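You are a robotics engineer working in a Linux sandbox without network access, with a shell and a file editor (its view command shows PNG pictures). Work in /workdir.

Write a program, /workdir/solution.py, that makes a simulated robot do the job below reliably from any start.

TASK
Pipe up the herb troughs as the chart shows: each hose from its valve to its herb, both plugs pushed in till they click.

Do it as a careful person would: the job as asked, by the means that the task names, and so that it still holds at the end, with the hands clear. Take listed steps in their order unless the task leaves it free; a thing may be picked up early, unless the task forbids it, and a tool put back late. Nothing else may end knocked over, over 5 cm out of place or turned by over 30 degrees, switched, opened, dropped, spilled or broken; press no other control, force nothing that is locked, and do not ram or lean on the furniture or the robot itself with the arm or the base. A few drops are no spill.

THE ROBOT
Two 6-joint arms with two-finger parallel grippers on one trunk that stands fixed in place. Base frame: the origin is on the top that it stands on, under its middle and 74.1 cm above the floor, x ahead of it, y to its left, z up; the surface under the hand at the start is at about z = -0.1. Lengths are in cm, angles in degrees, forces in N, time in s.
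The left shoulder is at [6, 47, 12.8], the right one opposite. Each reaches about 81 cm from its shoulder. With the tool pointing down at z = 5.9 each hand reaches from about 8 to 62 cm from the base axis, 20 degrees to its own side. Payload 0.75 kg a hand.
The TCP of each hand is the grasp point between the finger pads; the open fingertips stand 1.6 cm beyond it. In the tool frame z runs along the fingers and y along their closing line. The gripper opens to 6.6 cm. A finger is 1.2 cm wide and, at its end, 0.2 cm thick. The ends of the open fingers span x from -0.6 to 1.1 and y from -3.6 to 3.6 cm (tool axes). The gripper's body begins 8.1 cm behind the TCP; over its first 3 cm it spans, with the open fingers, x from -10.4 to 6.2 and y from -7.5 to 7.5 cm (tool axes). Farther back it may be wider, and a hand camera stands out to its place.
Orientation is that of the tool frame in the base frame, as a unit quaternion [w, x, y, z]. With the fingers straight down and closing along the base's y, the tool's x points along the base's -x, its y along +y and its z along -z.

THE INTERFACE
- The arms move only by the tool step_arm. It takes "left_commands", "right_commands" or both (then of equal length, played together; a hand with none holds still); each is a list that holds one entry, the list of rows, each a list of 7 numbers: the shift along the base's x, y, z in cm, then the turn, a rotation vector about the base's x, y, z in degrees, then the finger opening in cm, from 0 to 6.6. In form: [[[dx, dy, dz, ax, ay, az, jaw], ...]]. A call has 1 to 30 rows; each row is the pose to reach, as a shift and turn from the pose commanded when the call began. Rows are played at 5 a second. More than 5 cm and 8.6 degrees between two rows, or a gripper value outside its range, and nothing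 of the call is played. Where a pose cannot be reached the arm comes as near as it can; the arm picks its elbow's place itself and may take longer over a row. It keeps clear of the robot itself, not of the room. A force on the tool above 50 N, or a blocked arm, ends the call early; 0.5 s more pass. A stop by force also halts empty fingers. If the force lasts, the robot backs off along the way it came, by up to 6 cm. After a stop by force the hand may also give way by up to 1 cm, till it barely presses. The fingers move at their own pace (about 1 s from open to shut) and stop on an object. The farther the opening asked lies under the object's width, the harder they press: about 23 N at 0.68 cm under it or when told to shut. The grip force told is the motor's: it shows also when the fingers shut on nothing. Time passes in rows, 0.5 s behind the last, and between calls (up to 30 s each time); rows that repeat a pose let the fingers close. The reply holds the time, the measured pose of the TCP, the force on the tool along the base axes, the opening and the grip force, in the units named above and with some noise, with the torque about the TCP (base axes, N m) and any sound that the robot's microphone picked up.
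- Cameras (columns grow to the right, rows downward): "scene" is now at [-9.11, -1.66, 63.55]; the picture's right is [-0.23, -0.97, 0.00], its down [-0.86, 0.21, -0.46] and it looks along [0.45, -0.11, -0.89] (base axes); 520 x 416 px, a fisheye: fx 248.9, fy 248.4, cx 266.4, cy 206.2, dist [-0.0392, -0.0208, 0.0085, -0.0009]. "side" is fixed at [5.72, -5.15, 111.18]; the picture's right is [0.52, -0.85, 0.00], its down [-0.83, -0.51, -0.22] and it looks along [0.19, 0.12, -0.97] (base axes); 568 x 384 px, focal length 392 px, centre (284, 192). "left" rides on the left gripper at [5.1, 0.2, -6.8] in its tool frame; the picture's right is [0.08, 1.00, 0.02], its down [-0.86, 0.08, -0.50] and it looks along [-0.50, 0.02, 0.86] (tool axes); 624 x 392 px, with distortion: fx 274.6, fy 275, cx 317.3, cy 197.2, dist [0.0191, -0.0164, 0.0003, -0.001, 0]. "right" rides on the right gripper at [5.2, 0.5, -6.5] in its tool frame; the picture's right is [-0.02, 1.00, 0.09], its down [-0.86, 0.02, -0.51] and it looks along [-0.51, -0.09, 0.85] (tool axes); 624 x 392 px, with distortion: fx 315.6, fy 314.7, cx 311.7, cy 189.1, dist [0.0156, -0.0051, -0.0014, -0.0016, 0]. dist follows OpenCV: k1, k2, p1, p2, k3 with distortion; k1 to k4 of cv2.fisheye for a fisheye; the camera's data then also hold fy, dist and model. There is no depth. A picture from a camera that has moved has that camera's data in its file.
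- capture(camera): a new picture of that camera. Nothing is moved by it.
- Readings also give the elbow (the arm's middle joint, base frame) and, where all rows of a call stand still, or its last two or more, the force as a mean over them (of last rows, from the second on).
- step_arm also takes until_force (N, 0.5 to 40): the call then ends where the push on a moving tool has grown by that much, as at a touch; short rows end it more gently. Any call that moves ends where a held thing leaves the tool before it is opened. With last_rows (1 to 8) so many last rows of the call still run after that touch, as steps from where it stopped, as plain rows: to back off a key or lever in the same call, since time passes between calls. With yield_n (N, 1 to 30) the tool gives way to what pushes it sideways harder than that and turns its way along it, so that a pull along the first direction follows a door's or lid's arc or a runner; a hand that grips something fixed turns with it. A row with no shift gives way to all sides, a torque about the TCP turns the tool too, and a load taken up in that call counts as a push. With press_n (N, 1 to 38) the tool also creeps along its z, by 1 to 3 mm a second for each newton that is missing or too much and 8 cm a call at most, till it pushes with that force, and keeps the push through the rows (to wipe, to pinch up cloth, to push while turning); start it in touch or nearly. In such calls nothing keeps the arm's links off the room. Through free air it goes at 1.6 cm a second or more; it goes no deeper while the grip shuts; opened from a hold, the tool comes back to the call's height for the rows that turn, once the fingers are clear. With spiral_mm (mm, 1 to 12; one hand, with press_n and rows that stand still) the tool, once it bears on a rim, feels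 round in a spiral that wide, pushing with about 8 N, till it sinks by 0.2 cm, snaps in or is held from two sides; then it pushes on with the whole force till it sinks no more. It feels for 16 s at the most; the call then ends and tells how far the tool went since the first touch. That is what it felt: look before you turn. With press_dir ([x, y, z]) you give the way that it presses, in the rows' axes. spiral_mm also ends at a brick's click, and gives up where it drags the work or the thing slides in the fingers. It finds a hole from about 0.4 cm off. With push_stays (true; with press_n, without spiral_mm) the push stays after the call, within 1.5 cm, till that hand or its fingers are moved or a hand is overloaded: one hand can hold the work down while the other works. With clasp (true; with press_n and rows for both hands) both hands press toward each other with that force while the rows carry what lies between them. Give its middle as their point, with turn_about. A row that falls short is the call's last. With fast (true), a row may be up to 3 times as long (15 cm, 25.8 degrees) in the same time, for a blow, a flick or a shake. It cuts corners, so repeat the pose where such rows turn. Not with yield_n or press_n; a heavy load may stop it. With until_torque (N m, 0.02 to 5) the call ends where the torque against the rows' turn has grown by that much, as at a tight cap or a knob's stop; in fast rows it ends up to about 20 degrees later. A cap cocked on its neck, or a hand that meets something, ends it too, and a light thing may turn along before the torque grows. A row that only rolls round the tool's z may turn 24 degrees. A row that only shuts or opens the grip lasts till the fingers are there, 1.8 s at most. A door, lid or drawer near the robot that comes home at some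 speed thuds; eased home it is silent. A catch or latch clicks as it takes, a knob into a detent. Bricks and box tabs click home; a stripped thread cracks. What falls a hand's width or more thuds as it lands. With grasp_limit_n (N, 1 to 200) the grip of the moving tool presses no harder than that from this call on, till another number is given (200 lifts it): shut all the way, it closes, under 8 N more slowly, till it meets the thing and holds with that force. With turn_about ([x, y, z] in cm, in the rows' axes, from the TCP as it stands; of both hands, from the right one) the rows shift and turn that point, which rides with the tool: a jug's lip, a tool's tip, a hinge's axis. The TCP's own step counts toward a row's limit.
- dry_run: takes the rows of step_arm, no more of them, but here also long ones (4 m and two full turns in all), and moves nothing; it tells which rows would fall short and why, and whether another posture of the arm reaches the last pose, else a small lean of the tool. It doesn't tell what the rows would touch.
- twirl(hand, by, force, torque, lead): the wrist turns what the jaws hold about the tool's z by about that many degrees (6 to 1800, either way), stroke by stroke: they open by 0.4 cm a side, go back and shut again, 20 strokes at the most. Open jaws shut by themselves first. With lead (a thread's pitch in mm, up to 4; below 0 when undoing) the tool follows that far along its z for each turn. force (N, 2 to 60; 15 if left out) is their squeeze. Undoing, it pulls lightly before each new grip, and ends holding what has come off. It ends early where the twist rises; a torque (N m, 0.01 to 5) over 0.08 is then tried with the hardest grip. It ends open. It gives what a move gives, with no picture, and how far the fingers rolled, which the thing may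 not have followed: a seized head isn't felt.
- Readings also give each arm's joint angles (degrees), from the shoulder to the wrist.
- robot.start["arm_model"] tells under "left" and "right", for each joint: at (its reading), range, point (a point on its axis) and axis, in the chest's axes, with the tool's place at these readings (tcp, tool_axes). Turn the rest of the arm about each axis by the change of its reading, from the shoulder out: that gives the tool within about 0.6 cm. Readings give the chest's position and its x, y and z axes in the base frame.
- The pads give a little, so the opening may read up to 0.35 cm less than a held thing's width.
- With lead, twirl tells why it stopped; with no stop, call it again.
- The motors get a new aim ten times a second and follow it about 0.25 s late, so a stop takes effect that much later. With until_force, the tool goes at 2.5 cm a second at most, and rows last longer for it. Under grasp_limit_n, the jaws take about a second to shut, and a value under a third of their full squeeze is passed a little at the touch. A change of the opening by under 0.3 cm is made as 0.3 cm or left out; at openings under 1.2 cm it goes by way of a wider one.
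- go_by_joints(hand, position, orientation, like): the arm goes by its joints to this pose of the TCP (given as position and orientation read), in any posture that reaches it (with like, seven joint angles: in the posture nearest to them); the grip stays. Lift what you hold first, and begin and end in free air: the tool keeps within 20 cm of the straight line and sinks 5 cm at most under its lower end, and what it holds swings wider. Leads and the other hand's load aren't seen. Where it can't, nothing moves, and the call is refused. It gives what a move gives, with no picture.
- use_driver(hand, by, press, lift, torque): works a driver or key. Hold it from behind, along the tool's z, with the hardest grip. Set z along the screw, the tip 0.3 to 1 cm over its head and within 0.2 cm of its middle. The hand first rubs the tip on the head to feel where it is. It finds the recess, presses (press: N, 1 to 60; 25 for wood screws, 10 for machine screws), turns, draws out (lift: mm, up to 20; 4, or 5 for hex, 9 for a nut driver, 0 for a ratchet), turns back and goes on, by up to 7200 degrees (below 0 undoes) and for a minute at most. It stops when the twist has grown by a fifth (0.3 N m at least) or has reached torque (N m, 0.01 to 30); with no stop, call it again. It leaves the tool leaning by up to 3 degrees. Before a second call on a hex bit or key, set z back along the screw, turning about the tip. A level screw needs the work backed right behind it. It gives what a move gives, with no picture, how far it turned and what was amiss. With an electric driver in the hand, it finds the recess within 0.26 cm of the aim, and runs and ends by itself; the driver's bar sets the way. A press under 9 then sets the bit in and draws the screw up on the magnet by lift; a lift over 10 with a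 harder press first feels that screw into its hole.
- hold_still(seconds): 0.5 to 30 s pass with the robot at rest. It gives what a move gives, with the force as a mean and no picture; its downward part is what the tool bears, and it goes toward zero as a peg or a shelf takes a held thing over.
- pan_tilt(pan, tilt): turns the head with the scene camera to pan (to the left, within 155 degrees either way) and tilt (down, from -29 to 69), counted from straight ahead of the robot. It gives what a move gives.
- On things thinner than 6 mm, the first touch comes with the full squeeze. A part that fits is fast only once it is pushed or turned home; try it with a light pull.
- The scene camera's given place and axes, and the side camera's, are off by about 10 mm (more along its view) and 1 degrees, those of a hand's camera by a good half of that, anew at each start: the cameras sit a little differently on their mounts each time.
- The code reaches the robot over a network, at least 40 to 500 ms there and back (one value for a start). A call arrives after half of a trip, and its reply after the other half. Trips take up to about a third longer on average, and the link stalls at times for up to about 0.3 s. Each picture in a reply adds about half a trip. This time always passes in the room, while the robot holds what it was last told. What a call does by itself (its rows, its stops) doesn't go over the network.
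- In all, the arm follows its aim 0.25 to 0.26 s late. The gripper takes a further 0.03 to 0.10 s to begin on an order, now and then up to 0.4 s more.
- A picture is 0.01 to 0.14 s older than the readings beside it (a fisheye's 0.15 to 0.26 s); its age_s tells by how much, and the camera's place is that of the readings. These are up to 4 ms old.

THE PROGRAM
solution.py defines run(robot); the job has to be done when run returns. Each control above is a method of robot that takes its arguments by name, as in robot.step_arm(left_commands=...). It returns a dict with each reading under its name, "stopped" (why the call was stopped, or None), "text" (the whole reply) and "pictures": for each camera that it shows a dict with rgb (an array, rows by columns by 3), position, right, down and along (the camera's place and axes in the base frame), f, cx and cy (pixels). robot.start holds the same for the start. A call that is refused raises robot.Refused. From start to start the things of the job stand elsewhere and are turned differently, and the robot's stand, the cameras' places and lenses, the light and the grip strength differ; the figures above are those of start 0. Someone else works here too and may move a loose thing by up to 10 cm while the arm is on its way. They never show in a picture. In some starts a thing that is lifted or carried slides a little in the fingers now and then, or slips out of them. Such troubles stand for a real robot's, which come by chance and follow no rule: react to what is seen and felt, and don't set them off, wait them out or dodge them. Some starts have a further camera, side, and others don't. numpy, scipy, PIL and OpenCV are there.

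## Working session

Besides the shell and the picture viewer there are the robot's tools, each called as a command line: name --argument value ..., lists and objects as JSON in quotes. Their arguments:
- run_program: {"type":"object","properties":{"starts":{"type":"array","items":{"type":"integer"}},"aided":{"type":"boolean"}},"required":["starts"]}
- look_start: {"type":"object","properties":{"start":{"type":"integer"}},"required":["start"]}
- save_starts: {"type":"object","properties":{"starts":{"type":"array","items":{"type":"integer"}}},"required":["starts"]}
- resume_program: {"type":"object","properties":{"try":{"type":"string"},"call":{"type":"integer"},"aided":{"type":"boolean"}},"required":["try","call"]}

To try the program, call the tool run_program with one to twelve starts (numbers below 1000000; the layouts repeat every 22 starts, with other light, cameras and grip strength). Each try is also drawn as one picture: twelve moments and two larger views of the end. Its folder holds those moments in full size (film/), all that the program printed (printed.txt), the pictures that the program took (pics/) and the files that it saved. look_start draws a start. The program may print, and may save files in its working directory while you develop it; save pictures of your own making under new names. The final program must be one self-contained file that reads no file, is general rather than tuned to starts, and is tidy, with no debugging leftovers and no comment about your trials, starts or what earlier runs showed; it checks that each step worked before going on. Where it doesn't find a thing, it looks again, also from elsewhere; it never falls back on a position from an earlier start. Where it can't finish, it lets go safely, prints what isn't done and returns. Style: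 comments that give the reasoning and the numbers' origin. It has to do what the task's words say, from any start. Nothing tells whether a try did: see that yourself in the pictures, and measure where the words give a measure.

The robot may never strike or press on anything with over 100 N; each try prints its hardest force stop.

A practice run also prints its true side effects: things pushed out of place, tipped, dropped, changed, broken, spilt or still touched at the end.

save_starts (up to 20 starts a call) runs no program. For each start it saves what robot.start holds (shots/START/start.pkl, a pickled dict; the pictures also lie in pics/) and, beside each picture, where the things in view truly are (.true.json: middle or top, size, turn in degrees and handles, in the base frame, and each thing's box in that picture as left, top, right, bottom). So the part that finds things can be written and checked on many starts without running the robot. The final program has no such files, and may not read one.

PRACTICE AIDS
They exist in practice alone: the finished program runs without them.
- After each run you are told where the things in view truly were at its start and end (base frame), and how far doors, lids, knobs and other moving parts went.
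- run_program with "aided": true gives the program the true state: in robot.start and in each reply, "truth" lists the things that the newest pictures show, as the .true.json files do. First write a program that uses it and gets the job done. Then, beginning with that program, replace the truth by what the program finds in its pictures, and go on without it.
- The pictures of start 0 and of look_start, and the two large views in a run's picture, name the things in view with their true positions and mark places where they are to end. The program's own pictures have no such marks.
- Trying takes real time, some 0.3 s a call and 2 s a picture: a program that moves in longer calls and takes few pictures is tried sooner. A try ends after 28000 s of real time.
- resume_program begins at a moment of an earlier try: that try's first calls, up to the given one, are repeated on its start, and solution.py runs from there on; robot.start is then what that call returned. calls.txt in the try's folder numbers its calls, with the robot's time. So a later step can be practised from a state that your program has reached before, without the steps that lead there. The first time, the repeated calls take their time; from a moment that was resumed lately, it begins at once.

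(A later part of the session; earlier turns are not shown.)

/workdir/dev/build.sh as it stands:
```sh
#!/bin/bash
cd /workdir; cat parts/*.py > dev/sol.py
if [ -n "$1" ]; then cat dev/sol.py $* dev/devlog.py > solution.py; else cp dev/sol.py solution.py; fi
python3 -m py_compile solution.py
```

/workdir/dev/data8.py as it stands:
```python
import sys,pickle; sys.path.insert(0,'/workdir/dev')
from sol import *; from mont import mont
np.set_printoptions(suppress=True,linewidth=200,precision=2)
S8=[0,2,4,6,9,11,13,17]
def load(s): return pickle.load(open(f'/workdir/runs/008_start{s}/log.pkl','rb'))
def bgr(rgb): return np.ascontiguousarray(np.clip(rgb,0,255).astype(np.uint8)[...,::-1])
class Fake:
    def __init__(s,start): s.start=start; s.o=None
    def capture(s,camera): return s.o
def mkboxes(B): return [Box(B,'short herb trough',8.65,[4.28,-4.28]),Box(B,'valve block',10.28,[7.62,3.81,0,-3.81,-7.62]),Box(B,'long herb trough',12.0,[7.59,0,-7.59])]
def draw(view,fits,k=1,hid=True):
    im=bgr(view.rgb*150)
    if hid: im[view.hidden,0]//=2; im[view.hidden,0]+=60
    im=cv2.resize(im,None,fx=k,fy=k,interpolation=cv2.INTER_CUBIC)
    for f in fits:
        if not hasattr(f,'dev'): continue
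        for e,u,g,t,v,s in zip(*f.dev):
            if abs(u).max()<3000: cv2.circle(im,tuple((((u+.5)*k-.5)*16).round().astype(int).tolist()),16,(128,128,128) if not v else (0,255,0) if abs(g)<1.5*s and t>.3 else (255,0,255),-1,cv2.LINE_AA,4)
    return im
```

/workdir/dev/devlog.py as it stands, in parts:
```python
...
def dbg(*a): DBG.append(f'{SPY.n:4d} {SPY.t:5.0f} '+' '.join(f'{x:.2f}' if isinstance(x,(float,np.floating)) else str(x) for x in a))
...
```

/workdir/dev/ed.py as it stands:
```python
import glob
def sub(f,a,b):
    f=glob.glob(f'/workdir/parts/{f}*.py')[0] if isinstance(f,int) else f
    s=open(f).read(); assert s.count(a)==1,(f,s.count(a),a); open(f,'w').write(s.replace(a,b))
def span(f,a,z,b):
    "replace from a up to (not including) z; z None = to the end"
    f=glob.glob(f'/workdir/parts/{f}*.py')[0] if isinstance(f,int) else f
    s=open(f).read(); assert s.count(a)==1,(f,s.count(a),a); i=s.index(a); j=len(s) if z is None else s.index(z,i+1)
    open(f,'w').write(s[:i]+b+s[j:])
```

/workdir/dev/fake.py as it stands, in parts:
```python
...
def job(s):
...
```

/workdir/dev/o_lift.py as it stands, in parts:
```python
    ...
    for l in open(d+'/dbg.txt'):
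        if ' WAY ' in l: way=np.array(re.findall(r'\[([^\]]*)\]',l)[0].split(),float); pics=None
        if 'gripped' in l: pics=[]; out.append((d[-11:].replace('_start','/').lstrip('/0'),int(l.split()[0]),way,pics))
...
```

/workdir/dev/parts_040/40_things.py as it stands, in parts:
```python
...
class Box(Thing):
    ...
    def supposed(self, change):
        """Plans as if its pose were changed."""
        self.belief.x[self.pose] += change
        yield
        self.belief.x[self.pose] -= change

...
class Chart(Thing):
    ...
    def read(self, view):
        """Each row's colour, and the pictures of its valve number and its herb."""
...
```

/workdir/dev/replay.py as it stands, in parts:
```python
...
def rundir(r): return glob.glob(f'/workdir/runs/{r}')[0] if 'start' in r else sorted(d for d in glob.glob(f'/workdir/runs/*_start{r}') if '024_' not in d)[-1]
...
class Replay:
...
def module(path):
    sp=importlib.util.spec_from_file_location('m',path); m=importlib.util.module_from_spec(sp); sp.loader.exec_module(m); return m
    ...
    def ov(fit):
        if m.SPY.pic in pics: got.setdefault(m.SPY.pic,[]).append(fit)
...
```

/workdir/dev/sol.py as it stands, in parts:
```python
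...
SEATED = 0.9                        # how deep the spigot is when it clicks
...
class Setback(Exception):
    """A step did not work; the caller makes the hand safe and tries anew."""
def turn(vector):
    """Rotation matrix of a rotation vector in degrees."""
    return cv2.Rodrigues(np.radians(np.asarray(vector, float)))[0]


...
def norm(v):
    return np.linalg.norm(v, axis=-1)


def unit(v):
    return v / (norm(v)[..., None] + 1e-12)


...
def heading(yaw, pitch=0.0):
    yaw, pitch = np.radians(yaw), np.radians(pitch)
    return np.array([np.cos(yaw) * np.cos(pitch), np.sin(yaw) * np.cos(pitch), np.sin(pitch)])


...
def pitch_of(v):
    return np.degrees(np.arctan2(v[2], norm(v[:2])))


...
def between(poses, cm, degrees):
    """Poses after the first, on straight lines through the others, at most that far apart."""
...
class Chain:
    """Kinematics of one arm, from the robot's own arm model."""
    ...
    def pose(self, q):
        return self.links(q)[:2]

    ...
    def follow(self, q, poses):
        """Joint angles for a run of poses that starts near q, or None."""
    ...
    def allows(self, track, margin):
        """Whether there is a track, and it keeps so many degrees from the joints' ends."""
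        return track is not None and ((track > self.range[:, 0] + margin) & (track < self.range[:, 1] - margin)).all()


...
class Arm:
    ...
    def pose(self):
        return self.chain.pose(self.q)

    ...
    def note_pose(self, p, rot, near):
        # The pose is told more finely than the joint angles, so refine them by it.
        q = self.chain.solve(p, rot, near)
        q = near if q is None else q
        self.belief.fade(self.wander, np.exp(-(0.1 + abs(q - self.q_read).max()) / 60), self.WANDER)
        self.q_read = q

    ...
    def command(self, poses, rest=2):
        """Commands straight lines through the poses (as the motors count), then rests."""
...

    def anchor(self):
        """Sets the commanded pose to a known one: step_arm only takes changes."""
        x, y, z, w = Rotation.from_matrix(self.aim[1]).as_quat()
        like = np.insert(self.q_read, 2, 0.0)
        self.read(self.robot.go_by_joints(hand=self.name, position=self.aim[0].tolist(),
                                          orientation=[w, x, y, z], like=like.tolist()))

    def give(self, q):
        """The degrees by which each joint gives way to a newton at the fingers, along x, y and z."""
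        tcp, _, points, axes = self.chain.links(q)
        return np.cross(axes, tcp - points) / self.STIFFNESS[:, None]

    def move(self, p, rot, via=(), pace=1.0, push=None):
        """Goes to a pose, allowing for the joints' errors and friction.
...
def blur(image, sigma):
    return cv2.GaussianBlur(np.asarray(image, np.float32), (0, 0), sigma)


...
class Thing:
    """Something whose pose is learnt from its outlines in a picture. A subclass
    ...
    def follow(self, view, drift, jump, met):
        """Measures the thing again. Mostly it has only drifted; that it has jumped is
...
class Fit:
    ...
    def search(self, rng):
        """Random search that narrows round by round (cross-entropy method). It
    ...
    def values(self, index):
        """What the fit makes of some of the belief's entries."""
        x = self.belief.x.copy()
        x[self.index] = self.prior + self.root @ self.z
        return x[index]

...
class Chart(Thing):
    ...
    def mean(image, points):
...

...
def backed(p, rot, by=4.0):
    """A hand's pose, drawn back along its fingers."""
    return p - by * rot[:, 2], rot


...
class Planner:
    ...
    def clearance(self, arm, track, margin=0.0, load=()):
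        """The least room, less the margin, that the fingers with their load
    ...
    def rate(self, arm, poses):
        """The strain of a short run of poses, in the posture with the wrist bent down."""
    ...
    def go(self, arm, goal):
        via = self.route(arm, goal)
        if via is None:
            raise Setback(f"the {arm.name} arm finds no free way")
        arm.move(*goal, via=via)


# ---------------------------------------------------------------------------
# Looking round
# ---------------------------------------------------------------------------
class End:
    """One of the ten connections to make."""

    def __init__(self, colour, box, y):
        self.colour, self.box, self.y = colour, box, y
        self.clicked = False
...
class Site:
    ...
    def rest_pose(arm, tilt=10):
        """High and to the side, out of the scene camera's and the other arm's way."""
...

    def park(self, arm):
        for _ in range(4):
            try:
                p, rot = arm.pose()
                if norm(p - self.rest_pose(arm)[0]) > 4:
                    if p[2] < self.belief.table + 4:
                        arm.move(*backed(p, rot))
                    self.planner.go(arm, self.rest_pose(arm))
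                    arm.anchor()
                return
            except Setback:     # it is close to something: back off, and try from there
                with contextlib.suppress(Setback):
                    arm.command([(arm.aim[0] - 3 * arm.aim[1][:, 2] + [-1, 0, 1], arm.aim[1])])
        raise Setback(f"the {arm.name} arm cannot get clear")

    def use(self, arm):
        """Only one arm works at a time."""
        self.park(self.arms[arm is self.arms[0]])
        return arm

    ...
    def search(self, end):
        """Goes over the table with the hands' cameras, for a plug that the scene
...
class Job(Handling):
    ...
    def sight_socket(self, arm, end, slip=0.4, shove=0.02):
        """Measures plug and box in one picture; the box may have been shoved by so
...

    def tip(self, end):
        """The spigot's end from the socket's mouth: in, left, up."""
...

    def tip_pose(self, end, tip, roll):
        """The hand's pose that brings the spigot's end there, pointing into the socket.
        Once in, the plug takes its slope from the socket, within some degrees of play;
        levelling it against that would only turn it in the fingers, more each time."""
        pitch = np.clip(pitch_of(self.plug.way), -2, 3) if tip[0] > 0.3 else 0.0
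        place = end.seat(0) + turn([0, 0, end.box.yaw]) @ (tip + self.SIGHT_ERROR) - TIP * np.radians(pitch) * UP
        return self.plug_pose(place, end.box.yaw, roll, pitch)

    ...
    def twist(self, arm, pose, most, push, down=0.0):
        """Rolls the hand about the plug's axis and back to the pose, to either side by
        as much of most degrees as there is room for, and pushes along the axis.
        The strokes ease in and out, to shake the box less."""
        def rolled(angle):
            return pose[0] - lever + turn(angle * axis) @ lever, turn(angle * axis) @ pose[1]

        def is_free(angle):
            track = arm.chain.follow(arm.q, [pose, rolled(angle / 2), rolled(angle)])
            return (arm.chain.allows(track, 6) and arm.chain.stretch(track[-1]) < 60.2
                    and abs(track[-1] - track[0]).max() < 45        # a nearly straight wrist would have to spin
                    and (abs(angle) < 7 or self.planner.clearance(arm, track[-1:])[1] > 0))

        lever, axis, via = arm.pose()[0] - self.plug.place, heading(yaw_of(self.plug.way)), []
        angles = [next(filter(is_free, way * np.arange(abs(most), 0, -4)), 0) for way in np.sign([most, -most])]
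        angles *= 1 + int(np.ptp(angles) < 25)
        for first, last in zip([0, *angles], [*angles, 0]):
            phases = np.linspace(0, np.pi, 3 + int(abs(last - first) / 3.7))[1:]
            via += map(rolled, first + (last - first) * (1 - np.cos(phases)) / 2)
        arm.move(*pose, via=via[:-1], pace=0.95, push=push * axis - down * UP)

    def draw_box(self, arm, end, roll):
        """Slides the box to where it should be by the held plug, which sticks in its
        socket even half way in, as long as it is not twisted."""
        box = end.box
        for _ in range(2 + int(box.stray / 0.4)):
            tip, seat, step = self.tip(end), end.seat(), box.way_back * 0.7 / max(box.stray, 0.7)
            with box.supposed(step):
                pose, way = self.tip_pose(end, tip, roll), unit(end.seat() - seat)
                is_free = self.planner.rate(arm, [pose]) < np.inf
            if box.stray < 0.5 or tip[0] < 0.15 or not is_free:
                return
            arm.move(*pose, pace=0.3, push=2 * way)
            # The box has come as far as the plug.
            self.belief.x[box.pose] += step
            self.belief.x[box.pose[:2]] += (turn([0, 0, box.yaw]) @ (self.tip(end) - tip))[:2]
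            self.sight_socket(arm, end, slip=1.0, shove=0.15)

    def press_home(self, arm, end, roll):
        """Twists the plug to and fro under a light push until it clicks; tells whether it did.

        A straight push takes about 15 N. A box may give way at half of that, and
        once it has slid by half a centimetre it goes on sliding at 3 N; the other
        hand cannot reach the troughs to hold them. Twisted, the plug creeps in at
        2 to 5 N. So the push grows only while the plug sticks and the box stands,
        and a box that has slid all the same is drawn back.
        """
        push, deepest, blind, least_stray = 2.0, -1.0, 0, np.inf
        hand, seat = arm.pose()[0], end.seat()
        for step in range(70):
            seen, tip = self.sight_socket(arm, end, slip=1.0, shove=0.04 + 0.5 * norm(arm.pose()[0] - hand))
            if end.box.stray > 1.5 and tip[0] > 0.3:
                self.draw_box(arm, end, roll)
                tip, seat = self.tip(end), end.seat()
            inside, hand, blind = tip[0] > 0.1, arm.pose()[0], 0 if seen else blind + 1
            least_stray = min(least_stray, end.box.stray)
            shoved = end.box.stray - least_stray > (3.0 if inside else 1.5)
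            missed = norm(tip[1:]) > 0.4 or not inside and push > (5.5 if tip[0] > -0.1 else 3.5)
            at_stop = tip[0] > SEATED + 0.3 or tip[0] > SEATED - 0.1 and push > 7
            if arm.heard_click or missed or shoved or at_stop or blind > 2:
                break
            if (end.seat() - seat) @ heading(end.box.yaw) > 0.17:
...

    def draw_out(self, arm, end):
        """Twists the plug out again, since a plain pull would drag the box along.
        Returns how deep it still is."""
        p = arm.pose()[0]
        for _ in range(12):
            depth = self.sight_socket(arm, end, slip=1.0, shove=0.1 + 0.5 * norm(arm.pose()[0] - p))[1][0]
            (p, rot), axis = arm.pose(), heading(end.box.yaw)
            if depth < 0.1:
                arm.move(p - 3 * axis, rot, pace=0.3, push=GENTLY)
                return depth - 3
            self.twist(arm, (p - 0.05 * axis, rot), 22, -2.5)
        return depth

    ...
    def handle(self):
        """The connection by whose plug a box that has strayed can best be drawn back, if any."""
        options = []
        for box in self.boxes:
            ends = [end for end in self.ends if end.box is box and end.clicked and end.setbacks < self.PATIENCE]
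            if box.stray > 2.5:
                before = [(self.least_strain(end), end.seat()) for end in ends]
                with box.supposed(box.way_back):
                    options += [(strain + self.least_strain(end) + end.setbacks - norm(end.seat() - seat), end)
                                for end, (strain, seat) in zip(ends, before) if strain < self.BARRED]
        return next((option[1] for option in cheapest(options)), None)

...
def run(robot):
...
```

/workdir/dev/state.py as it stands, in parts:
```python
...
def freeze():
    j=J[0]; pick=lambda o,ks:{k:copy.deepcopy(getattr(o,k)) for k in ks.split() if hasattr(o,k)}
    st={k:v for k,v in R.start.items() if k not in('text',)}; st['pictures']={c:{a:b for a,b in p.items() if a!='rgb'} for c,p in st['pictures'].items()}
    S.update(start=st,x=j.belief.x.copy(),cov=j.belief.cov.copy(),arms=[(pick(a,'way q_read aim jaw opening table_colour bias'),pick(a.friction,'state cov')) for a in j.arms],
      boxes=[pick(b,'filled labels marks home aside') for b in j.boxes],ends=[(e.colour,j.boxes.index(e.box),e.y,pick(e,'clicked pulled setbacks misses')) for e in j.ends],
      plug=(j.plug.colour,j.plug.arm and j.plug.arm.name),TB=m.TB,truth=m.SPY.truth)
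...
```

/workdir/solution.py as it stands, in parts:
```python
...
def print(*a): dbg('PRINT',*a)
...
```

View /workdir/view/a.png

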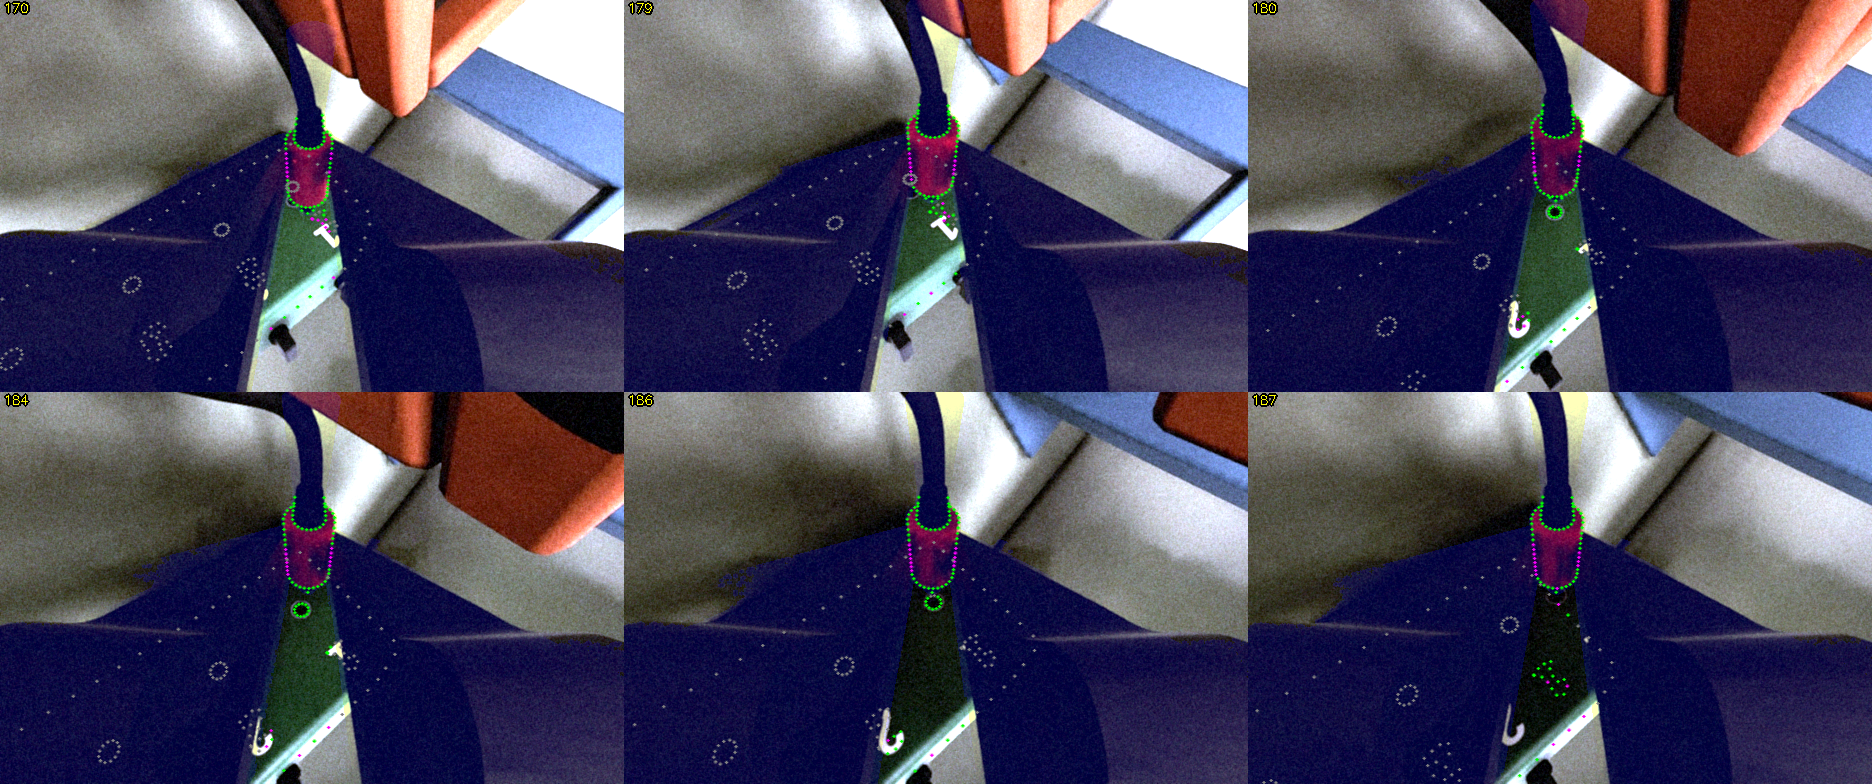

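```bash
cd /workdir; sed -n 50,90p parts/30_view.py; cat dev/dump.py | cut -c1-200; sed -n 1,60p dev/replay.py | cut -c1-200; ls dump | head -5; ls dump | wc -l
```

```text
        self.belief, self.mount, self.arm = belief, mount, arm
        self.index = np.r_[mount, arm.offsets, arm.wander] if arm else mount
        self.given = arm.camera if arm else camera_pose(picture)
        self.f = np.array([picture["f"], picture.get("fy", picture["f"])], float)
        self.centre = np.array([picture["cx"], picture["cy"]], float)
        self.dist = np.array(picture.get("dist", np.zeros(5)), float)
        self.fisheye = picture.get("model") == "fisheye"
        self.place()
        raw = np.asarray(picture["rgb"], np.float32)
        self.table_colour = self.find_table_colour(raw)
        self.rgb = raw / self.table_colour      # this takes out exposure and colour cast
        self.grey = self.rgb.mean(axis=2)
        self.masks = colour_masks(blur(self.rgb, 0.5 if self.fisheye else 1.0))
        self.hidden = np.zeros(self.grey.shape, bool)       # where the robot hides the room

    def find_table_colour(self, raw):
        """The table is what most of the pale pixels show that look steeply down."""
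        uv = np.mgrid[4:raw.shape[1]:8, 4:raw.shape[0]:8].reshape(2, -1).T
        rgb, rays = raw[uv[:, 1], uv[:, 0]], self.rays(uv)
        table = (rays[:, 2] < -0.6) & ((rays[:, 0] > 0.2) | bool(self.arm))
        known = self.arm and self.arm.table_colour
        if known is None:
            table &= (rgb.min(axis=1) > 0.4 * rgb.max(axis=1)) & (rgb.max(axis=1) > 50) & (rgb[:, 0] > 0.75 * rgb[:, 1])
            return np.median(rgb[table] if table.any() else rgb, axis=0)
        # Close up little of it shows, and that in the hand's shadow, about half as bright.
        share = rgb / known
        table &= share.min(axis=1) > np.maximum(0.72 * share.max(axis=1), 0.3)
        return np.median(rgb[table], axis=0) if table.sum() > 100 else 0.45 * known

    def place(self):
        """Puts the camera where the belief has it; rot's columns are right, down and along."""
        (p, rot), error = self.given, self.belief.x[self.mount]
        hand, axes = self.arm.pose() if self.arm else (np.zeros(3), np.eye(3))
        self.p, self.rot = hand + axes @ (p + rot @ error[:3]), axes @ rot @ turn(error[3:])

    def project(self, points):
        c = (np.asarray(points, float) - self.p) @ self.rot
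        xy = c[..., :2] / np.maximum(c[..., 2:], 0.1)
        r2, k = (xy ** 2).sum(axis=-1, keepdims=True), self.dist
        if self.fisheye:
            r = np.sqrt(r2) + 1e-9
import sys; sys.path.insert(0,'/workdir/dev')
from replay import *; from sol import *; from data8 import Fake
_R={}
def states(name):
    f=sorted(glob.glob(f'/workdir/dump/*{name if "start" in name else "_start"+name}.pkl'))[-1]; S=pickle.load(open(f,'rb')); last=None
    for s in S:
        s['run']=f.split('/')[-1][:-4]
        if s['kind']=='scene': last=s
        s['scene']=last
    return S
def view_of(j,s):
    R=_R[s['run']]; e=[e for e in R.log if e.get('o',{}).get('pic')==s['pic']][0]; p=dict(list(e['o']['pictures'].values())[0]); p['rgb']=cv2.imread(R.files[s['pic']-1])[...,::-1].copy()
    arm=s['arm'] and j.arms[s['arm']=='right']
    v=View(p,j.belief,arm.mount if arm else j.head,arm); v.raw=p['rgb']
    if arm: arm.opening=6.6 if s['kind']=='pull' else 2.4; Fingers(arm).hide(v)
    else: v.p,v.rot=s['p'],s['rot']
    return v
def thaw(s):
    if s['run'] not in _R: _R.clear(); _R[s['run']]=Replay('/workdir/runs/'+s['run'])
    j=Job(Fake(_R[s['run']].start)); n=len(s['x']); j.belief.x[:n]=s['x']; j.belief.cov[:n,:n]=s['cov']
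    for a,q,tc in zip(j.arms,s['q'],s['tc']): a.q_read=q; a.table_colour=tc
    for c,k,y,f,sb in s['ends']:
        j.ends.append(End(c,j.boxes[k],y)); j.ends[-1].setbacks=sb; j.ends[-1].clicked=f
        if f: j.boxes[k].filled.add(y)
    j.plug.colour=s['colour']; j.scene=view_of(j,s['scene']); return j,(j.scene if s['kind']=='scene' else view_of(j,s))
def pic(v): return np.ascontiguousarray(np.uint8(255*(v.raw[...,::-1]/255.)**.7))
def line(im,v,P,c,k=1,w=1): cv2.polylines(im,[np.int32(16*((v.project(P)+.5)*k-.5))],False,c,w,cv2.LINE_AA,4)
"""replay.py RUN [new] pics... : replays a run (own solution.py, or the current with 'new'), draws fits of the pics into view/a.png"""
import sys,pickle,glob,importlib.util,cv2,numpy as np
sys.path.insert(0,'/workdir/dev')
from data8 import draw; from mont import mont
def rundir(r): return glob.glob(f'/workdir/runs/{r}')[0] if 'start' in r else sorted(d for d in glob.glob(f'/workdir/runs/*_start{r}') if '024_' not in d)[-1]
class Done(BaseException): pass
class Replay:
    replay=1
    class Refused(Exception): pass
    def __init__(s,d,last=1e9):
        D=pickle.load(open(d+'/log.pkl','rb')); s.start=D['start']; s.log=D['log']; s.k=0; s.d=d; s.last=last
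        s.files=sorted([f for f in glob.glob(d+'/pics/*.png') if '/000_' not in f],key=lambda f:int(f.split('/')[-1].split('_')[0]))
    def __getattr__(s,k):
        def f(**kw):
            if s.k>=len(s.log): raise Done()
            e=s.log[s.k]; s.k+=1
            if e['call']!=k: print('diverged at',s.k,k,e['call']); raise Done()
            if 'refused' in e: raise s.Refused(e['refused'])
            o=e['o']
            if k=='capture':
                if o['pic']>s.last: raise Done()
                for c,p in o['pictures'].items(): p['rgb']=cv2.imread(s.files[o['pic']-1])[...,::-1].copy()
            return o
        return f
def module(path):
    sp=importlib.util.spec_from_file_location('m',path); m=importlib.util.module_from_spec(sp); sp.loader.exec_module(m); return m
if __name__=='__main__':
    d=rundir(sys.argv[1]); new='new' in sys.argv; pics=[int(a) for a in sys.argv[2:] if a.isdigit()]
    m=module('/workdir/solution.py' if new else d+'/solution.py'); got={}
    def ov(fit):
        if m.SPY.pic in pics: got.setdefault(m.SPY.pic,[]).append(fit)
    m.OV=ov
    try: m.run(Replay(d,max(pics) if pics else 1e9))
    except Done: pass
    open('/workdir/view/dbg.txt','w').write('\n'.join(m.DBG)+'\n')
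    if got: mont([draw(f[0].view,f) for f in got.values()],'/workdir/view/a.png',min(2,len(got)) if len(got)<5 else 3,1.0,[str(k) for k in got])
033_start22.pkl
033_start23.pkl
033_start25.pkl
033_start31.pkl
033_start35.pkl
35
```

```bash
cd /workdir; cat > dev/sights.py <<'E'
"""sights.py dump RUNDIR | eval tag [RUNDIR[:firstpic] ...]: offline regression of sight_socket chains"""
import sys,copy,re,os; sys.path.insert(0,'/workdir/dev')
from replay import *
np.set_printoptions(suppress=True,linewidth=200,precision=2)
def dump(name):
    d=rundir(name); m=module(d+'/solution.py'); S=[]; f=m.Job.sight_socket; last=[-9]
    pick=lambda o,ks:{k:copy.deepcopy(getattr(o,k)) for k in ks.split() if hasattr(o,k)}
    def g(j,arm,end,slip=.4,shove=.02):
        if m.SPY.pic!=last[0]:
            S.append(dict(x=j.belief.x.copy(),cov=j.belief.cov.copy(),arms=[pick(a,'q_read opening table_colour') for a in j.arms],boxes=[pick(b,'filled labels marks') for b in j.boxes],
                end=(end.colour,j.boxes.index(end.box),end.y),arm=j.arms.index(arm),seq=[]))
        rec=dict(pic=m.SPY.pic+1,slip=slip,shove=shove,opening=arm.opening,q=arm.q_read.copy(),filled=set(end.box.filled)); last[0]=m.SPY.pic+1
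        r=f(j,arm,end,slip,shove)
        v=re.findall(r'\[([^\]]*)\]',m.DBG[-1])
        if len(v)==2 and 'stale' not in m.DBG[-1]: rec['true']=np.array(v[1].split(),float)
        S[-1]['seq'].append(rec); return r
    m.Job.sight_socket=g
    try: m.run(Replay(d))
    except Done: pass
    pickle.dump(S,open(f'/workdir/dump2/sights_{name}.pkl','wb')); print(name,len(S))
def chain(m,R,s,caps,most=25,ov=None):
    from data8 import Fake
    j=m.Job(Fake(R.start)); n=len(s['x']); j.belief.x[:n]=s['x']; j.belief.cov[:n,:n]=s['cov']
    for a,u in zip(j.arms,s['arms']): a.__dict__.update(copy.deepcopy(u))
    for b,u in zip(j.boxes,s['boxes']): b.__dict__.update(copy.deepcopy(u))
    arm=j.plug.arm=j.arms[s['arm']]; c,k,y=s['end']; end=m.End(c,j.boxes[k],y); j.plug.colour=c; out=[]
    for rec in s['seq'][:most]:
        p=dict(caps[rec['pic']][arm.name]); p['rgb']=cv2.imread(R.files[rec['pic']-1])[...,::-1].copy()
        class Cam:
            def capture(s,camera): return dict(pictures={camera:p})
        arm.robot=Cam(); arm.opening=rec['opening']; end.box.filled=rec['filled']; arm.note_pose(*arm.chain.pose(rec['q']),rec['q'])
        if ov: ov(rec['pic'])
        try: seen,tip=j.sight_socket(arm,end,rec['slip'],rec['shove'])
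        except m.Setback: seen,tip=None,j.tip(end)
        out.append((rec['pic'],seen,tip,rec.get('true')))
    return out
def chains(spec):
    name,*first=spec.split(':'); R=Replay(rundir(name)); caps={e['o']['pic']:e['o']['pictures'] for e in R.log if e['call']=='capture' and 'o' in e}
    for s in pickle.load(open(f'/workdir/dump2/sights_{name}.pkl','rb')):
        if s['seq'] and (not first or str(s['seq'][0]['pic']) in first): yield name,R,s,caps
if __name__=='__main__':
    if sys.argv[1]=='dump': dump(sys.argv[2])
    elif sys.argv[1]=='eval':
        m=module(os.environ.get('SOL','/workdir/dev/sol.py'))
        for spec in sys.argv[3:]:
            res={(name,s['seq'][0]['pic'],s['end'][0][0]+'lsv'[s['end'][1]]):chain(m,R,s,caps) for name,R,s,caps in chains(spec)}
            pickle.dump(res,open(f'/workdir/dump2/res_{sys.argv[2]}_{spec}.pkl','wb'))
    else:
        for tag in sys.argv[2:]:
            res={}
            for f in sorted(glob.glob(f'/workdir/dump2/res_{tag}_*.pkl')): res.update(pickle.load(open(f,'rb')))
            E=np.array([o[2]-o[3] for r in res.values() for o in r if o[3] is not None and -1<o[3][0]<.1]); un=sum(not o[1] for r in res.values() for o in r)
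            print(tag,len(res),'chains; near-mouth err mean',E.mean(0),'mad',1.48*np.median(abs(E-np.median(E,0)),0),'unseen',un)
            for k,r in res.items():
                e=np.array([abs(o[2]-o[3]) for o in r if o[3] is not None and o[3][0]>-1.5] or [[0,0,0]]).max(0); u=sum(not o[1] for o in r)
                if e.max()>.35 or u: print('  ',k[0][:4]+k[0][9:],k[1],k[2],e,'unseen',u)
E
cp dev/parts_040/* /tmp/ 2>/dev/null; dev/build.sh; cp dev/sol.py dev/sol_base.py
(for s in 39 66 53 61 57 50; do python3 dev/sights.py dump 040_start$s; SOL=dev/sol_base.py python3 dev/sights.py eval base 040_start$s; done > /tmp/s1.log 2>&1 &) ; (for s in 49 55 47 51 52; do python3 dev/sights.py dump 040_start$s;  SOL=dev/sol_base.py python3 dev/sights.py eval base 040_start$s; done > /tmp/s2.log 2>&1 &); sleep 200; tail -5 /tmp/s1.log /tmp/s2.log | cut -c1-200; sed -n 141,200p parts/40_things.py
```

```text
                return True
        self.belief.x, self.belief.cov = before
        return stayed > 0.6

    def read_labels(self, view):
        for y in set(self.sockets) - set(self.labels):
            half, ink = ((2.65, 0.65), -1) if self.is_trough else ((0.8, 0.75), 1)
            label = lettering(view, self, -FACE, y - half[0] * SIGNS, LABEL_Z, half[1], ink)
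            if label is not None:
                self.labels[y] = label
                if not self.is_trough:
                    self.trace_digit(view, y)

    def trace_digit(self, view, y):
        """Notes a digit's outline: between the fingers it is often all that shows of the block."""
        steps = np.linspace(-0.72, 0.72, 60)
        field = cuboid([-FACE], y + steps, LABEL_Z + steps).reshape(60, 60, 3)
        patch = blur(view.sample(view.grey, self.world(field)), 1.0)
        paint = np.uint8(patch > np.percentile(patch, [20, 97]).mean())
        j, i = np.vstack(cv2.findContours(paint, cv2.RETR_LIST, cv2.CHAIN_APPROX_NONE)[0])[::10, 0].T
        inward = unit(np.dstack([0 * patch, *np.gradient(patch)]))
        self.marks = np.vstack([self.marks, np.c_[field[i, j], inward[i, j]]])


class Plug(Thing):
    """The plug that is being worked on, lying in the room or held by an arm.
    Its frame is at the barrel's middle, with x towards the spigot."""

    BARREL = np.vstack([circle(way * (BODY_HALF - bevel), BODY_R - 0.08 + bevel) for way in SIGNS for bevel in (0, 0.08)])
    SPIGOT = np.vstack([circle(BODY_HALF, SPIGOT_R), circle(TIP - 0.1, SPIGOT_R)])
    SLEEVE = np.vstack([circle(-BODY_HALF, SLEEVE_R), circle(-TIP, SLEEVE_END_R)])
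    HOSE = np.vstack([circle(-TIP, SLEEVE_END_R), circle(-TIP - 2, 2 * HOSE_R)])

    def __init__(self, belief):
        self.belief, self.colour, self.arm = belief, None, None
        self.pose = belief.add(0, np.ones(5))       # place, yaw and pitch
        self.index = np.r_[self.pose, belief.room]

    def expect(self, colour, place, yaw, sigma=(0.6, 0.6, 0.4, 10, 5)):
        """Starts from a rough sighting. The plug may rest on a hose or another plug."""
        self.colour, self.arm = colour, None
        self.belief.reset(self.pose, [*(place - self.belief.table * UP), yaw, 0], sigma)

    def take(self, arm):
        """From now on the plug rides with the hand, whose pads have centred and squared it."""
        (place, axes), (p, rot) = self.frame(), arm.pose()
        x, _, z = (place - p) @ rot
        way = axes[:, 0] @ rot @ TOOL_DOWN
        self.arm = arm
        self.belief.reset(self.pose, [x, 0, z, 180 * (way[0] < 0), pitch_of(way)], [0.2, 0.07, 0.2, 1.0, 4])

    def hide(self, view):
        for part in (self.BARREL, self.SPIGOT, self.SLEEVE, self.HOSE):
            view.hidden |= view.fill(self.world(part), 2)

    @property
    def in_front(self):
        return self.arm is not None

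    @propertytail: option used in invalid context -- 5
```

```bash
cd /workdir; python3 - <<'E'
import glob,re,numpy as np
for d in sorted(glob.glob('runs/040_start*')):
    o=[]; t=None
    for l in open(d+'/dbg.txt'):
        m=re.search(r'held \[([^\]]*)\]',l)
        if m: t=-float(m[1].split()[-1])
        if 'work_in roll' in l: t0=t
        if 'work_in ->' in l: o.append(f'{t-t0:.0f}')
    print(d[-2:],' '.join(o))
E
cat /tmp/s1.log /tmp/s2.log | cut -c1-200 | tail
```

```text
39 0 2 -0 -2 4 0 0 -0 1 6 5 19
47 0 -1 -2 -0 -4 -2 7 0 5 4
49 -1 0 -10 1 18 -0
50 -1 2 0 -1 -1 -0 -0 0 -0 0
51 0 -0 0 0 -0 1 0 -0 -0 -0
52 -3 0 0 0 -4 1 -0 0 -1 -0
53 2 -0 -1 -2 -2 1 2 13 -9 0 0
55 -0 -1 0 1 0 1 0 0 -0 1
57 -2 -0 0 0 -2 0 -3 0 -1 -1
61 0 0 0 1 1 2 -0 0 2 1
63 -0 6 1
66 -0 -0 -2 0 -0 0 -0 -2 -0 0
040_start49 5
040_start55 12
```

```bash
cd /workdir; python3 - <<'E'
import sys; sys.path.insert(0,'/workdir/dev')
from ed import *
sub(60,"pitch = np.clip(pitch_of(self.plug.way), -2, 3) if","pitch = np.clip(pitch_of(self.plug.way), -1, 1.5) if")
sub(60,"within some degrees of play;","give or take a degree;")
span(60,"    def draw_box(","    def draw_out(",'''    def draw_box(self, arm, end, roll):
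        """Slides the box to where it should be by the held plug, which sticks in its
        socket even half way in, as long as it is not twisted."""
        box, strays = end.box, [np.inf] * 3
        while 0.5 < box.stray < strays[-3] - 0.3:       # as long as three steps still gain something
            strays.append(box.stray)
            tip, seat, step = self.tip(end), end.seat(), box.way_back * 0.7 / max(box.stray, 0.7)
            with box.supposed(step):
                pose, way = self.tip_pose(end, tip, roll), unit(end.seat() - seat)
                is_free = self.planner.rate(arm, [pose]) < np.inf
            if tip[0] < 0.15 or not is_free:
                return
            arm.move(*pose, pace=0.3, push=2 * way)
            # The box has come as far as the plug.
            self.belief.x[box.pose] += step
            self.belief.x[box.pose[:2]] += (turn([0, 0, box.yaw]) @ (self.tip(end) - tip))[:2]
            self.sight_socket(arm, end, slip=1.0, shove=0.15)

    def press_home(self, arm, end, roll):
        """Twists the plug to and fro under a light push until it clicks; tells whether it did.

        A straight push takes about 15 N. A box may give way at half of that, and
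        once it has slid it goes on sliding at 3 N; the other hand cannot reach the
        troughs to hold them. Twisted, the plug creeps in at 2 to 5 N. So the push
        grows only while the plug sticks. A box that slides is held down on the table
        through the plug, and is drawn back if it has gone far all the same.
        """
        box, push, hold, deepest, blind = end.box, 2.0, 0.0, -1.0, 0
        hand, seat, tilt, stray = arm.pose()[0], end.seat(), self.plug.tilt, box.stray
        for step in range(60):
            seen, tip = self.sight_socket(arm, end, slip=1.0, shove=0.04 + 0.5 * norm(arm.pose()[0] - hand))
            inside, off_axis = tip[0] > 0.1, norm(tip[1:]) > 0.4
            if tip[0] > 0.3 and not off_axis and box.stray > (1.5 if arm.heard_click else stray + 2.5):
                self.draw_box(arm, end, roll)
                tip, seat = self.tip(end), end.seat()
            hand, blind = arm.pose()[0], 0 if seen else blind + 1
            shoved = box.stray > stray + (2.5 if inside else 1.5)
            missed = off_axis or not inside and push > (5.5 if tip[0] > -0.1 else 3.5)
            at_stop = tip[0] > SEATED + 0.3 or push > (7 if tip[0] > SEATED - 0.1 else 12)
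            if arm.heard_click or missed or shoved or at_stop or blind > 2:
                break
            # The spigot bears the more, the deeper it is; beyond 6 N the plug tips in the fingers.
            bearable = np.clip(10 * tip[0], 0, 6)
            if (end.seat() - seat) @ heading(box.yaw) > 0.22:
                push = push if hold < bearable else max(push - 1, 2.0)
                hold, seat = hold + 1.5, end.seat()
            elif tip[0] < deepest + 0.03:
                push += 0.5 if push < 4 else 0.3
            deepest = max(deepest, tip[0])
            # A plug that tips forward in the fingers shows that the arm is pulling it up.
            down = min(max(hold, 0.4 * (self.plug.tilt - tilt)), bearable)
            # Once the socket holds the spigot's end, the hand lines up with that, or it would wedge it.
            # The first twists are small, to let it find the mouth.
            aim = tip + [0.05, 0, 0] if inside else end.aim(0.1)
            self.twist(arm, self.tip_pose(end, aim, roll), (22 if inside or step > 1 else 8) * (-1) ** step, push, down)
        return arm.heard_click

''')
sub(60,"if box.stray > 2.5:","if box.stray > 3.2:")
sub(60,"as much of most degrees as there is room for, and pushes along the axis.","as much of most degrees as there is room for, and pushes along the axis and down (N).")
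span(60,"    def park(self, arm):","    def use(",'''    def park(self, arm):
        rest = self.rest_pose(arm)
        if norm(arm.pose()[0] - rest[0]) < 4:
            return
        for _ in range(10):
            try:
                if arm.pose()[0][2] < self.belief.table + 4:
                    arm.move(*backed(*arm.pose()))
                self.planner.go(arm, rest)
                return arm.anchor()
            except Setback:     # it is close to something, or its wrist is awkwardly bent
                if arm.pose()[0][2] > 22 and min(self.planner.clearance(arm, [arm.q])) > 2:
                    return arm.anchor(rest)
                with contextlib.suppress(Setback):
                    self.planner.back_off(arm)
        raise Setback(f"the {arm.name} arm cannot get clear")

''')
span(20,"    def anchor(self):","    def give(",'''    def anchor(self, pose=None):
        """Sets the commanded pose to a known one, as step_arm only takes changes. The
        arm goes there by its joints, which is safe only high up, and bends its wrist down."""
        p, rot = pose or self.aim
        x, y, z, w = Rotation.from_matrix(rot).as_quat()
        like = np.insert(self.chain.at, 2, 0.0)
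        self.read(self.robot.go_by_joints(hand=self.name, position=p.tolist(), orientation=[w, x, y, z], like=like.tolist()))
        self.aim = p, rot

''')
sub(50,'''        arm.move(*goal, via=via)
''','''        arm.move(*goal, via=via)

    def back_off(self, arm):
        """Makes the small turn of the joints that gains the most room and height."""
        def gain(step):
            return np.minimum(self.clearance(arm, [arm.q + step]), 4).sum() + 0.5 * arm.chain.pose(arm.q + step)[0][2]

        steps = itertools.product(*[(0, -3, 3)] * 3, [0], (0, -6, 6), [0])
        step = max((step for step in steps if arm.chain.allows(arm.q_read + step, 0)), key=gain, default=0)
        arm.command([arm.chain.pose(arm.q_read + step)])
''')
E
grep -n "def tilt" -A4 parts/40_things.py; cat dev/fake.py | cut -c1-220; cat /tmp/s1.log /tmp/s2.log | cut -c1-200 | tail -12; python3 -c "
import pickle;s=pickle.load(open('/workdir/runs/040_start49/log.pkl','rb'))['start']['arm_model'];print(s['right']['at'],s['right']['range'],s['left']['at'])"
```

```text
209:    def tilt(self):
210-        """The tilt of the hand that holds it, when the plug is level."""
211-        return -self.belief.x[self.pose[4]]
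212-
213-    def frame(self):
import sys,time,glob,os; sys.path.insert(0,'/workdir/dev')
from data8 import *
def layouts():
    f='/workdir/dev/layouts.pkl'; LY=pickle.load(open(f,'rb')) if os.path.exists(f) else {}
    for d in sorted(glob.glob('/workdir/runs/*_start*')):
        s=int(d.split('start')[-1])%22
        if s in LY or int(d.split('/')[-1][:3])<21 or not os.path.exists(d+'/log.pkl'): continue
        B={}
        for e in pickle.load(open(d+'/log.pkl','rb'))['log'][:50]:
            for t in e.get('o',{}).get('truth',[]):
                if t['name'] in('short herb trough','long herb trough','valve block'): B[t['name'][0]]=(t['centre'],wrap(t['yaw']+90),t['size'])
        if len(B)==3: LY[s]=B
    pickle.dump(LY,open(f,'wb')); return LY
LY=layouts()
CH={0:(53.9,2.5),2:(60,0),3:(60.9,1.4),4:(58.6,1.9),5:(59,-1.2),6:(61.6,-2.2),7:(61.5,5.4),8:(59.1,3.8),9:(62,-1.5),10:(61.9,1.8),11:(56.9,1.2),13:(49.6,4.5),14:(59.5,0),15:(54.8,2.6),16:(56.7,4.6),17:(61.2,3),18:(57.6,1
def job(s):
    rb=Fake(pickle.load(open(f'/workdir/shots/{s}/start.pkl','rb'))); J=Job(rb); L=LY[s%22]; b=J.belief
    for box in J.boxes: c,y,size=L[box.name[0]]; b.x[box.pose]=[c[0],c[1],y]
    b.x[b.room]=[-.4,L['l'][2][0]/24.]
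    b.x[J.chart.pose]=[*CH.get(s%22,(57.5,0)),12.6,0]
    l,sh,v=J.boxes
    J.ends=[End(c,v,y) for c,y in zip(COLOURS,v.sockets)]+[End(c,*e) for c,e in zip(COLOURS,[(sh,-4.28),(l,7.59),(sh,4.28),(l,0.),(l,-7.59)])]
    return J
040_start49 5
040_start55 12
[50.35, 8.56, 0.0, 77.2, 0.0, 95.02, 50.22] [[-175.0, 175.0], [-104.0, 70.0], [0.0, 0.0], [2.0, 178.0], [-175.0, 175.0], [-105.0, 126.0], [-175.0, 175.0]] [52.12, 19.0, 0.0, 62.3, -0.04, 99.55, 52.04]
```

```bash
cd /workdir; cat > dev/o_park.py <<'E'
from fake import *
np.set_printoptions(suppress=True,precision=0,linewidth=200)
def ideal(J,arm):
    def command(poses,rest=2):
        tr=arm.chain.follow(arm.q_read,between([arm.chain.pose(arm.q_read),*poses],1,2)); arm.q_read=tr[-1]; arm.aim=poses[-1]
        print('   cmd',len(poses),arm.pose()[0],arm.q,'clear %.1f %.1f'%J.planner.clearance(arm,tr))
    arm.command=command; arm.anchor=lambda pose=None:print('   anchor',pose is not None); arm.friction.state*=0; arm.friction.learn=lambda *a:0
for st,name,calls in ((49,'right',(413,418)),(39,'right',(892,894,897))):
    L=pickle.load(open(f'/workdir/runs/040_start{st}/log.pkl','rb'))['log']
    for n in calls:
        J=job(st%22); arm=J.arms[name=='right']; arm.q_read=np.array(L[n-1]['o'][name+'_joint angles'])[Chain.JOINTS]; ideal(J,arm); print(st,n,arm.pose()[0],arm.q); t=time.time()
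        try: J.park(arm)
        except Setback as s: print(s)
        print('   t',round(time.time()-t))
E
dev/build.sh; cd dev; python3 o_park.py
```

```text
49 413 [ 32. -30.   3.] [ 48.  -4. 156.  64. -27. -41.]
   cmd 2 [ 29. -31.   5.] [ 54. -16. 159.  88. -28. -63.] clear 9.9 2.8
   cmd 1 [ 32. -31.   9.] [ 54. -19. 156.  88. -34. -63.] clear 10.1 4.0
   cmd 1 [ 34. -33.  14.] [ 51. -22. 153.  88. -40. -63.] clear 9.8 3.8
   cmd 1 [ 36. -35.  16.] [ 48. -22. 150.  88. -46. -63.] clear 10.2 3.8
   cmd 1 [ 37. -36.  19.] [ 48. -22. 147.  88. -52. -63.] clear 11.1 4.0
   cmd 1 [ 38. -37.  22.] [ 48. -22. 144.  88. -58. -63.] clear 11.9 4.0
   cmd 1 [ 39. -38.  25.] [ 48. -22. 141.  88. -64. -63.] clear 13.6 4.0
   anchor True
   t 6
49 418 [ 24. -34.  10.] [ 70. -35. 158. 128. -52. -94.]
   cmd 1 [ 25. -36.  11.] [ 67. -32. 155. 128. -58. -94.] clear 18.2 -3.0
   cmd 1 [ 26. -38.  12.] [ 64. -29. 152. 128. -64. -94.] clear 18.3 -1.3
   cmd 1 [ 27. -39.  13.] [ 61. -26. 149. 128. -70. -94.] clear 18.6 0.2
   cmd 1 [ 28. -41.  14.] [ 58. -23. 146. 128. -76. -94.] clear 18.2 1.8
   cmd 1 [ 28. -41.  15.] [ 58. -20. 143. 128. -82. -94.] clear 17.8 3.5
   cmd 1 [ 28. -42.  17.] [ 58. -20. 140. 128. -88. -94.] clear 17.3 4.4
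   cmd 1 [ 28. -42.  19.] [ 58. -20. 137. 128. -94. -94.] clear 16.9 4.4
   cmd 1 [ 27. -43.  21.] [  58.  -20.  134.  128. -100.  -94.] clear 16.5 4.4
   cmd 1 [ 28. -42.  22.] [  58.  -20.  131.  128. -100.  -94.] clear 16.9 4.4
   anchor True
   t 7
39 892 [40. -2.  2.] [  54.   48.   53.   -4.   76. -129.]
   cmd 2 [40. -2.  6.] [  54.   46.   50.   -4.   82. -130.] clear 6.1 3.6
   cmd 1 [42.  1. 11.] [  54.   43.   47.   -4.   76. -130.] clear 6.6 4.9
   cmd 1 [44.  3. 17.] [  54.   40.   44.   -4.   70. -130.] clear 7.0 8.0
   cmd 36 [ 32. -38.  28.] [ 22. -21. 102.  -4.  90.  21.] clear 9.6 2.0
   anchor False
   t 4
39 894 [41. -2.  7.] [  54.   47.   47.   -4.   83. -130.]
   cmd 1 [43.  1. 12.] [  54.   44.   44.   -4.   77. -130.] clear 6.1 5.0
   cmd 1 [44.  3. 18.] [  54.   41.   41.   -4.   71. -130.] clear 6.7 8.1
   cmd 36 [ 32. -38.  28.] [ 22. -21. 102.  -4.  90.  21.] clear 9.5 2.0
   anchor False
   t 4
39 897 [37. -2. 20.] [  57.   43.   29.   -4.  104. -128.]
   cmd 1 [38. -0. 25.] [  57.   40.   26.   -4.   98. -128.] clear 13.2 15.2
   cmd 34 [ 32. -38.  28.] [ 22. -21. 102.  -4.  90.  21.] clear 11.7 2.0
   anchor False
   t 2
```

```bash
cd /workdir; python3 - <<'E'
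import sys; sys.path.insert(0,'/workdir/dev')
from ed import *
span(60,"                if arm.pose()[0][2] > 22 and min(","        raise Setback(f\"the {arm.name} arm cannot get clear\")",'''                with contextlib.suppress(Setback, self.robot.Refused):
                    if arm.pose()[0][2] > 24 and min(self.planner.clearance(arm, [arm.q])) > 2:
                        return arm.anchor(rest)
                with contextlib.suppress(Setback):
                    self.planner.back_off(arm)
''')
sub(60,"        for _ in range(10):\n            try:\n                if arm.pose()","        for _ in range(16):\n            try:\n                if arm.pose()")
E
sleep 420; cat /tmp/s1.log /tmp/s2.log | cut -c1-200 | tail -12; ls dump2 | grep res_; ps aux | grep sights | head -3 | cut -c1-150
```

```text
EXC
040_start39 11
040_start66 15
040_start53 11
040_start49 5
040_start55 12
040_start47 10
040_start51 10
040_start52 10
res_base_040_start39.pkl
res_base_040_start47.pkl
res_base_040_start49.pkl
res_base_040_start51.pkl
res_base_040_start52.pkl
res_base_040_start53.pkl
res_base_040_start55.pkl
res_base_040_start66.pkl
agent    13633  0.0  0.0   4320  2652 ?        S    02:04   0:00 grep sights
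```

```bash
cd /workdir; python3 dev/sights.py show base; cat > dev/o_grain.py <<'E'
from sights import *
m=module('/workdir/dev/sol.py'); f0=m.Thing.features; seen={}
def f(s,view):
    r=f0(s,view)
    if r is not None and isinstance(s,m.Box) and P[0] not in seen:
        own=view.masks[s.colour]&~view.hidden
        seen[P[0]]=[1.48*np.median(abs(im-m.blur(im,2))[own]) for im in r]+[np.median(view.grey[own])]
    return r
m.Thing.features=f; P=[0]
for spec in sys.argv[1:]:
    for name,R,s,caps in chains(spec):
        seen.clear(); chain(m,R,s,caps,9,lambda p:P.__setitem__(0,p)); v=np.array(list(seen.values()))
        if len(v): print(name[-2:],s['seq'][0]['pic'],s['end'][0][0]+'lsv'[s['end'][1]],v[0],v[-1])
E
dev/build.sh; cd dev; python3 o_grain.py 040_start39:179 040_start39:25 040_start66 040_start49 | awk 'NR%2{printf "%s | ",$0;next}1'
```

```text
base 83 chains; near-mouth err mean [-0.01  0.07  0.03] mad [0.09 0.07 0.05] unseen 6
   040_39 170 rv [0 0 0] unseen 1
   040_39 179 rv [2.31 1.99 0.36] unseen 0
   040_66 114 rv [0 0 0] unseen 1
   040_66 142 rv [0 0 0] unseen 1
   040_66 230 rv [0 0 0] unseen 1
   040_66 239 rv [0 0 0] unseen 1
   040_66 250 rv [0 0 0] unseen 1
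39 179 rv [0.13 0.15 0.37] [0.45 0.44 0.11] | 66 25 bv [0.12 0.07 0.54] [0.14 0.08 0.36]
66 45 bs [0.04 0.08 0.41] [0.03 0.07 0.59] | 66 69 wv [0.06 0.03 0.59] [0.06 0.03 0.65]
66 94 wl [0.02 0.03 0.68] [0.02 0.03 0.49] | 66 114 rv [0.19 0.09 0.62] [0.13 0.08 0.61]
66 123 rs [0.05 0.11 0.31] [0.04 0.13 0.2 ] | 66 142 rv [0.16 0.12 0.35] [0.16 0.12 0.31]
66 159 yl [0.03 0.04 0.57] [0.02 0.04 0.54] | 66 185 ov [0.06 0.03 0.65] [0.08 0.05 0.45]
66 208 ol [0.02 0.03 0.66] [0.02 0.03 0.55] | 66 230 rv [0.18 0.14 0.43] [0.14 0.08 0.65]
66 239 rv [0.17 0.1  0.66] [0.15 0.09 0.58] | 66 250 rv [0.19 0.12 0.48] [0.15 0.09 0.59]
66 260 rv [0.16 0.1  0.42] [0.22 0.19 0.19] | 66 296 yv [0.14 0.08 0.47] [0.16 0.08 0.51]
49 25 ov [0.04 0.02 0.71] [0.05 0.03 0.6 ] | 49 43 ol [0.01 0.02 0.61] [0.01 0.02 0.84]
49 74 wv [0.04 0.02 0.69] [0.04 0.02 0.63] | 49 94 wl [0.02 0.02 0.65] [0.01 0.02 0.68]
49 116 yl [0.02 0.03 0.43] [0.02 0.03 0.39] | 
```

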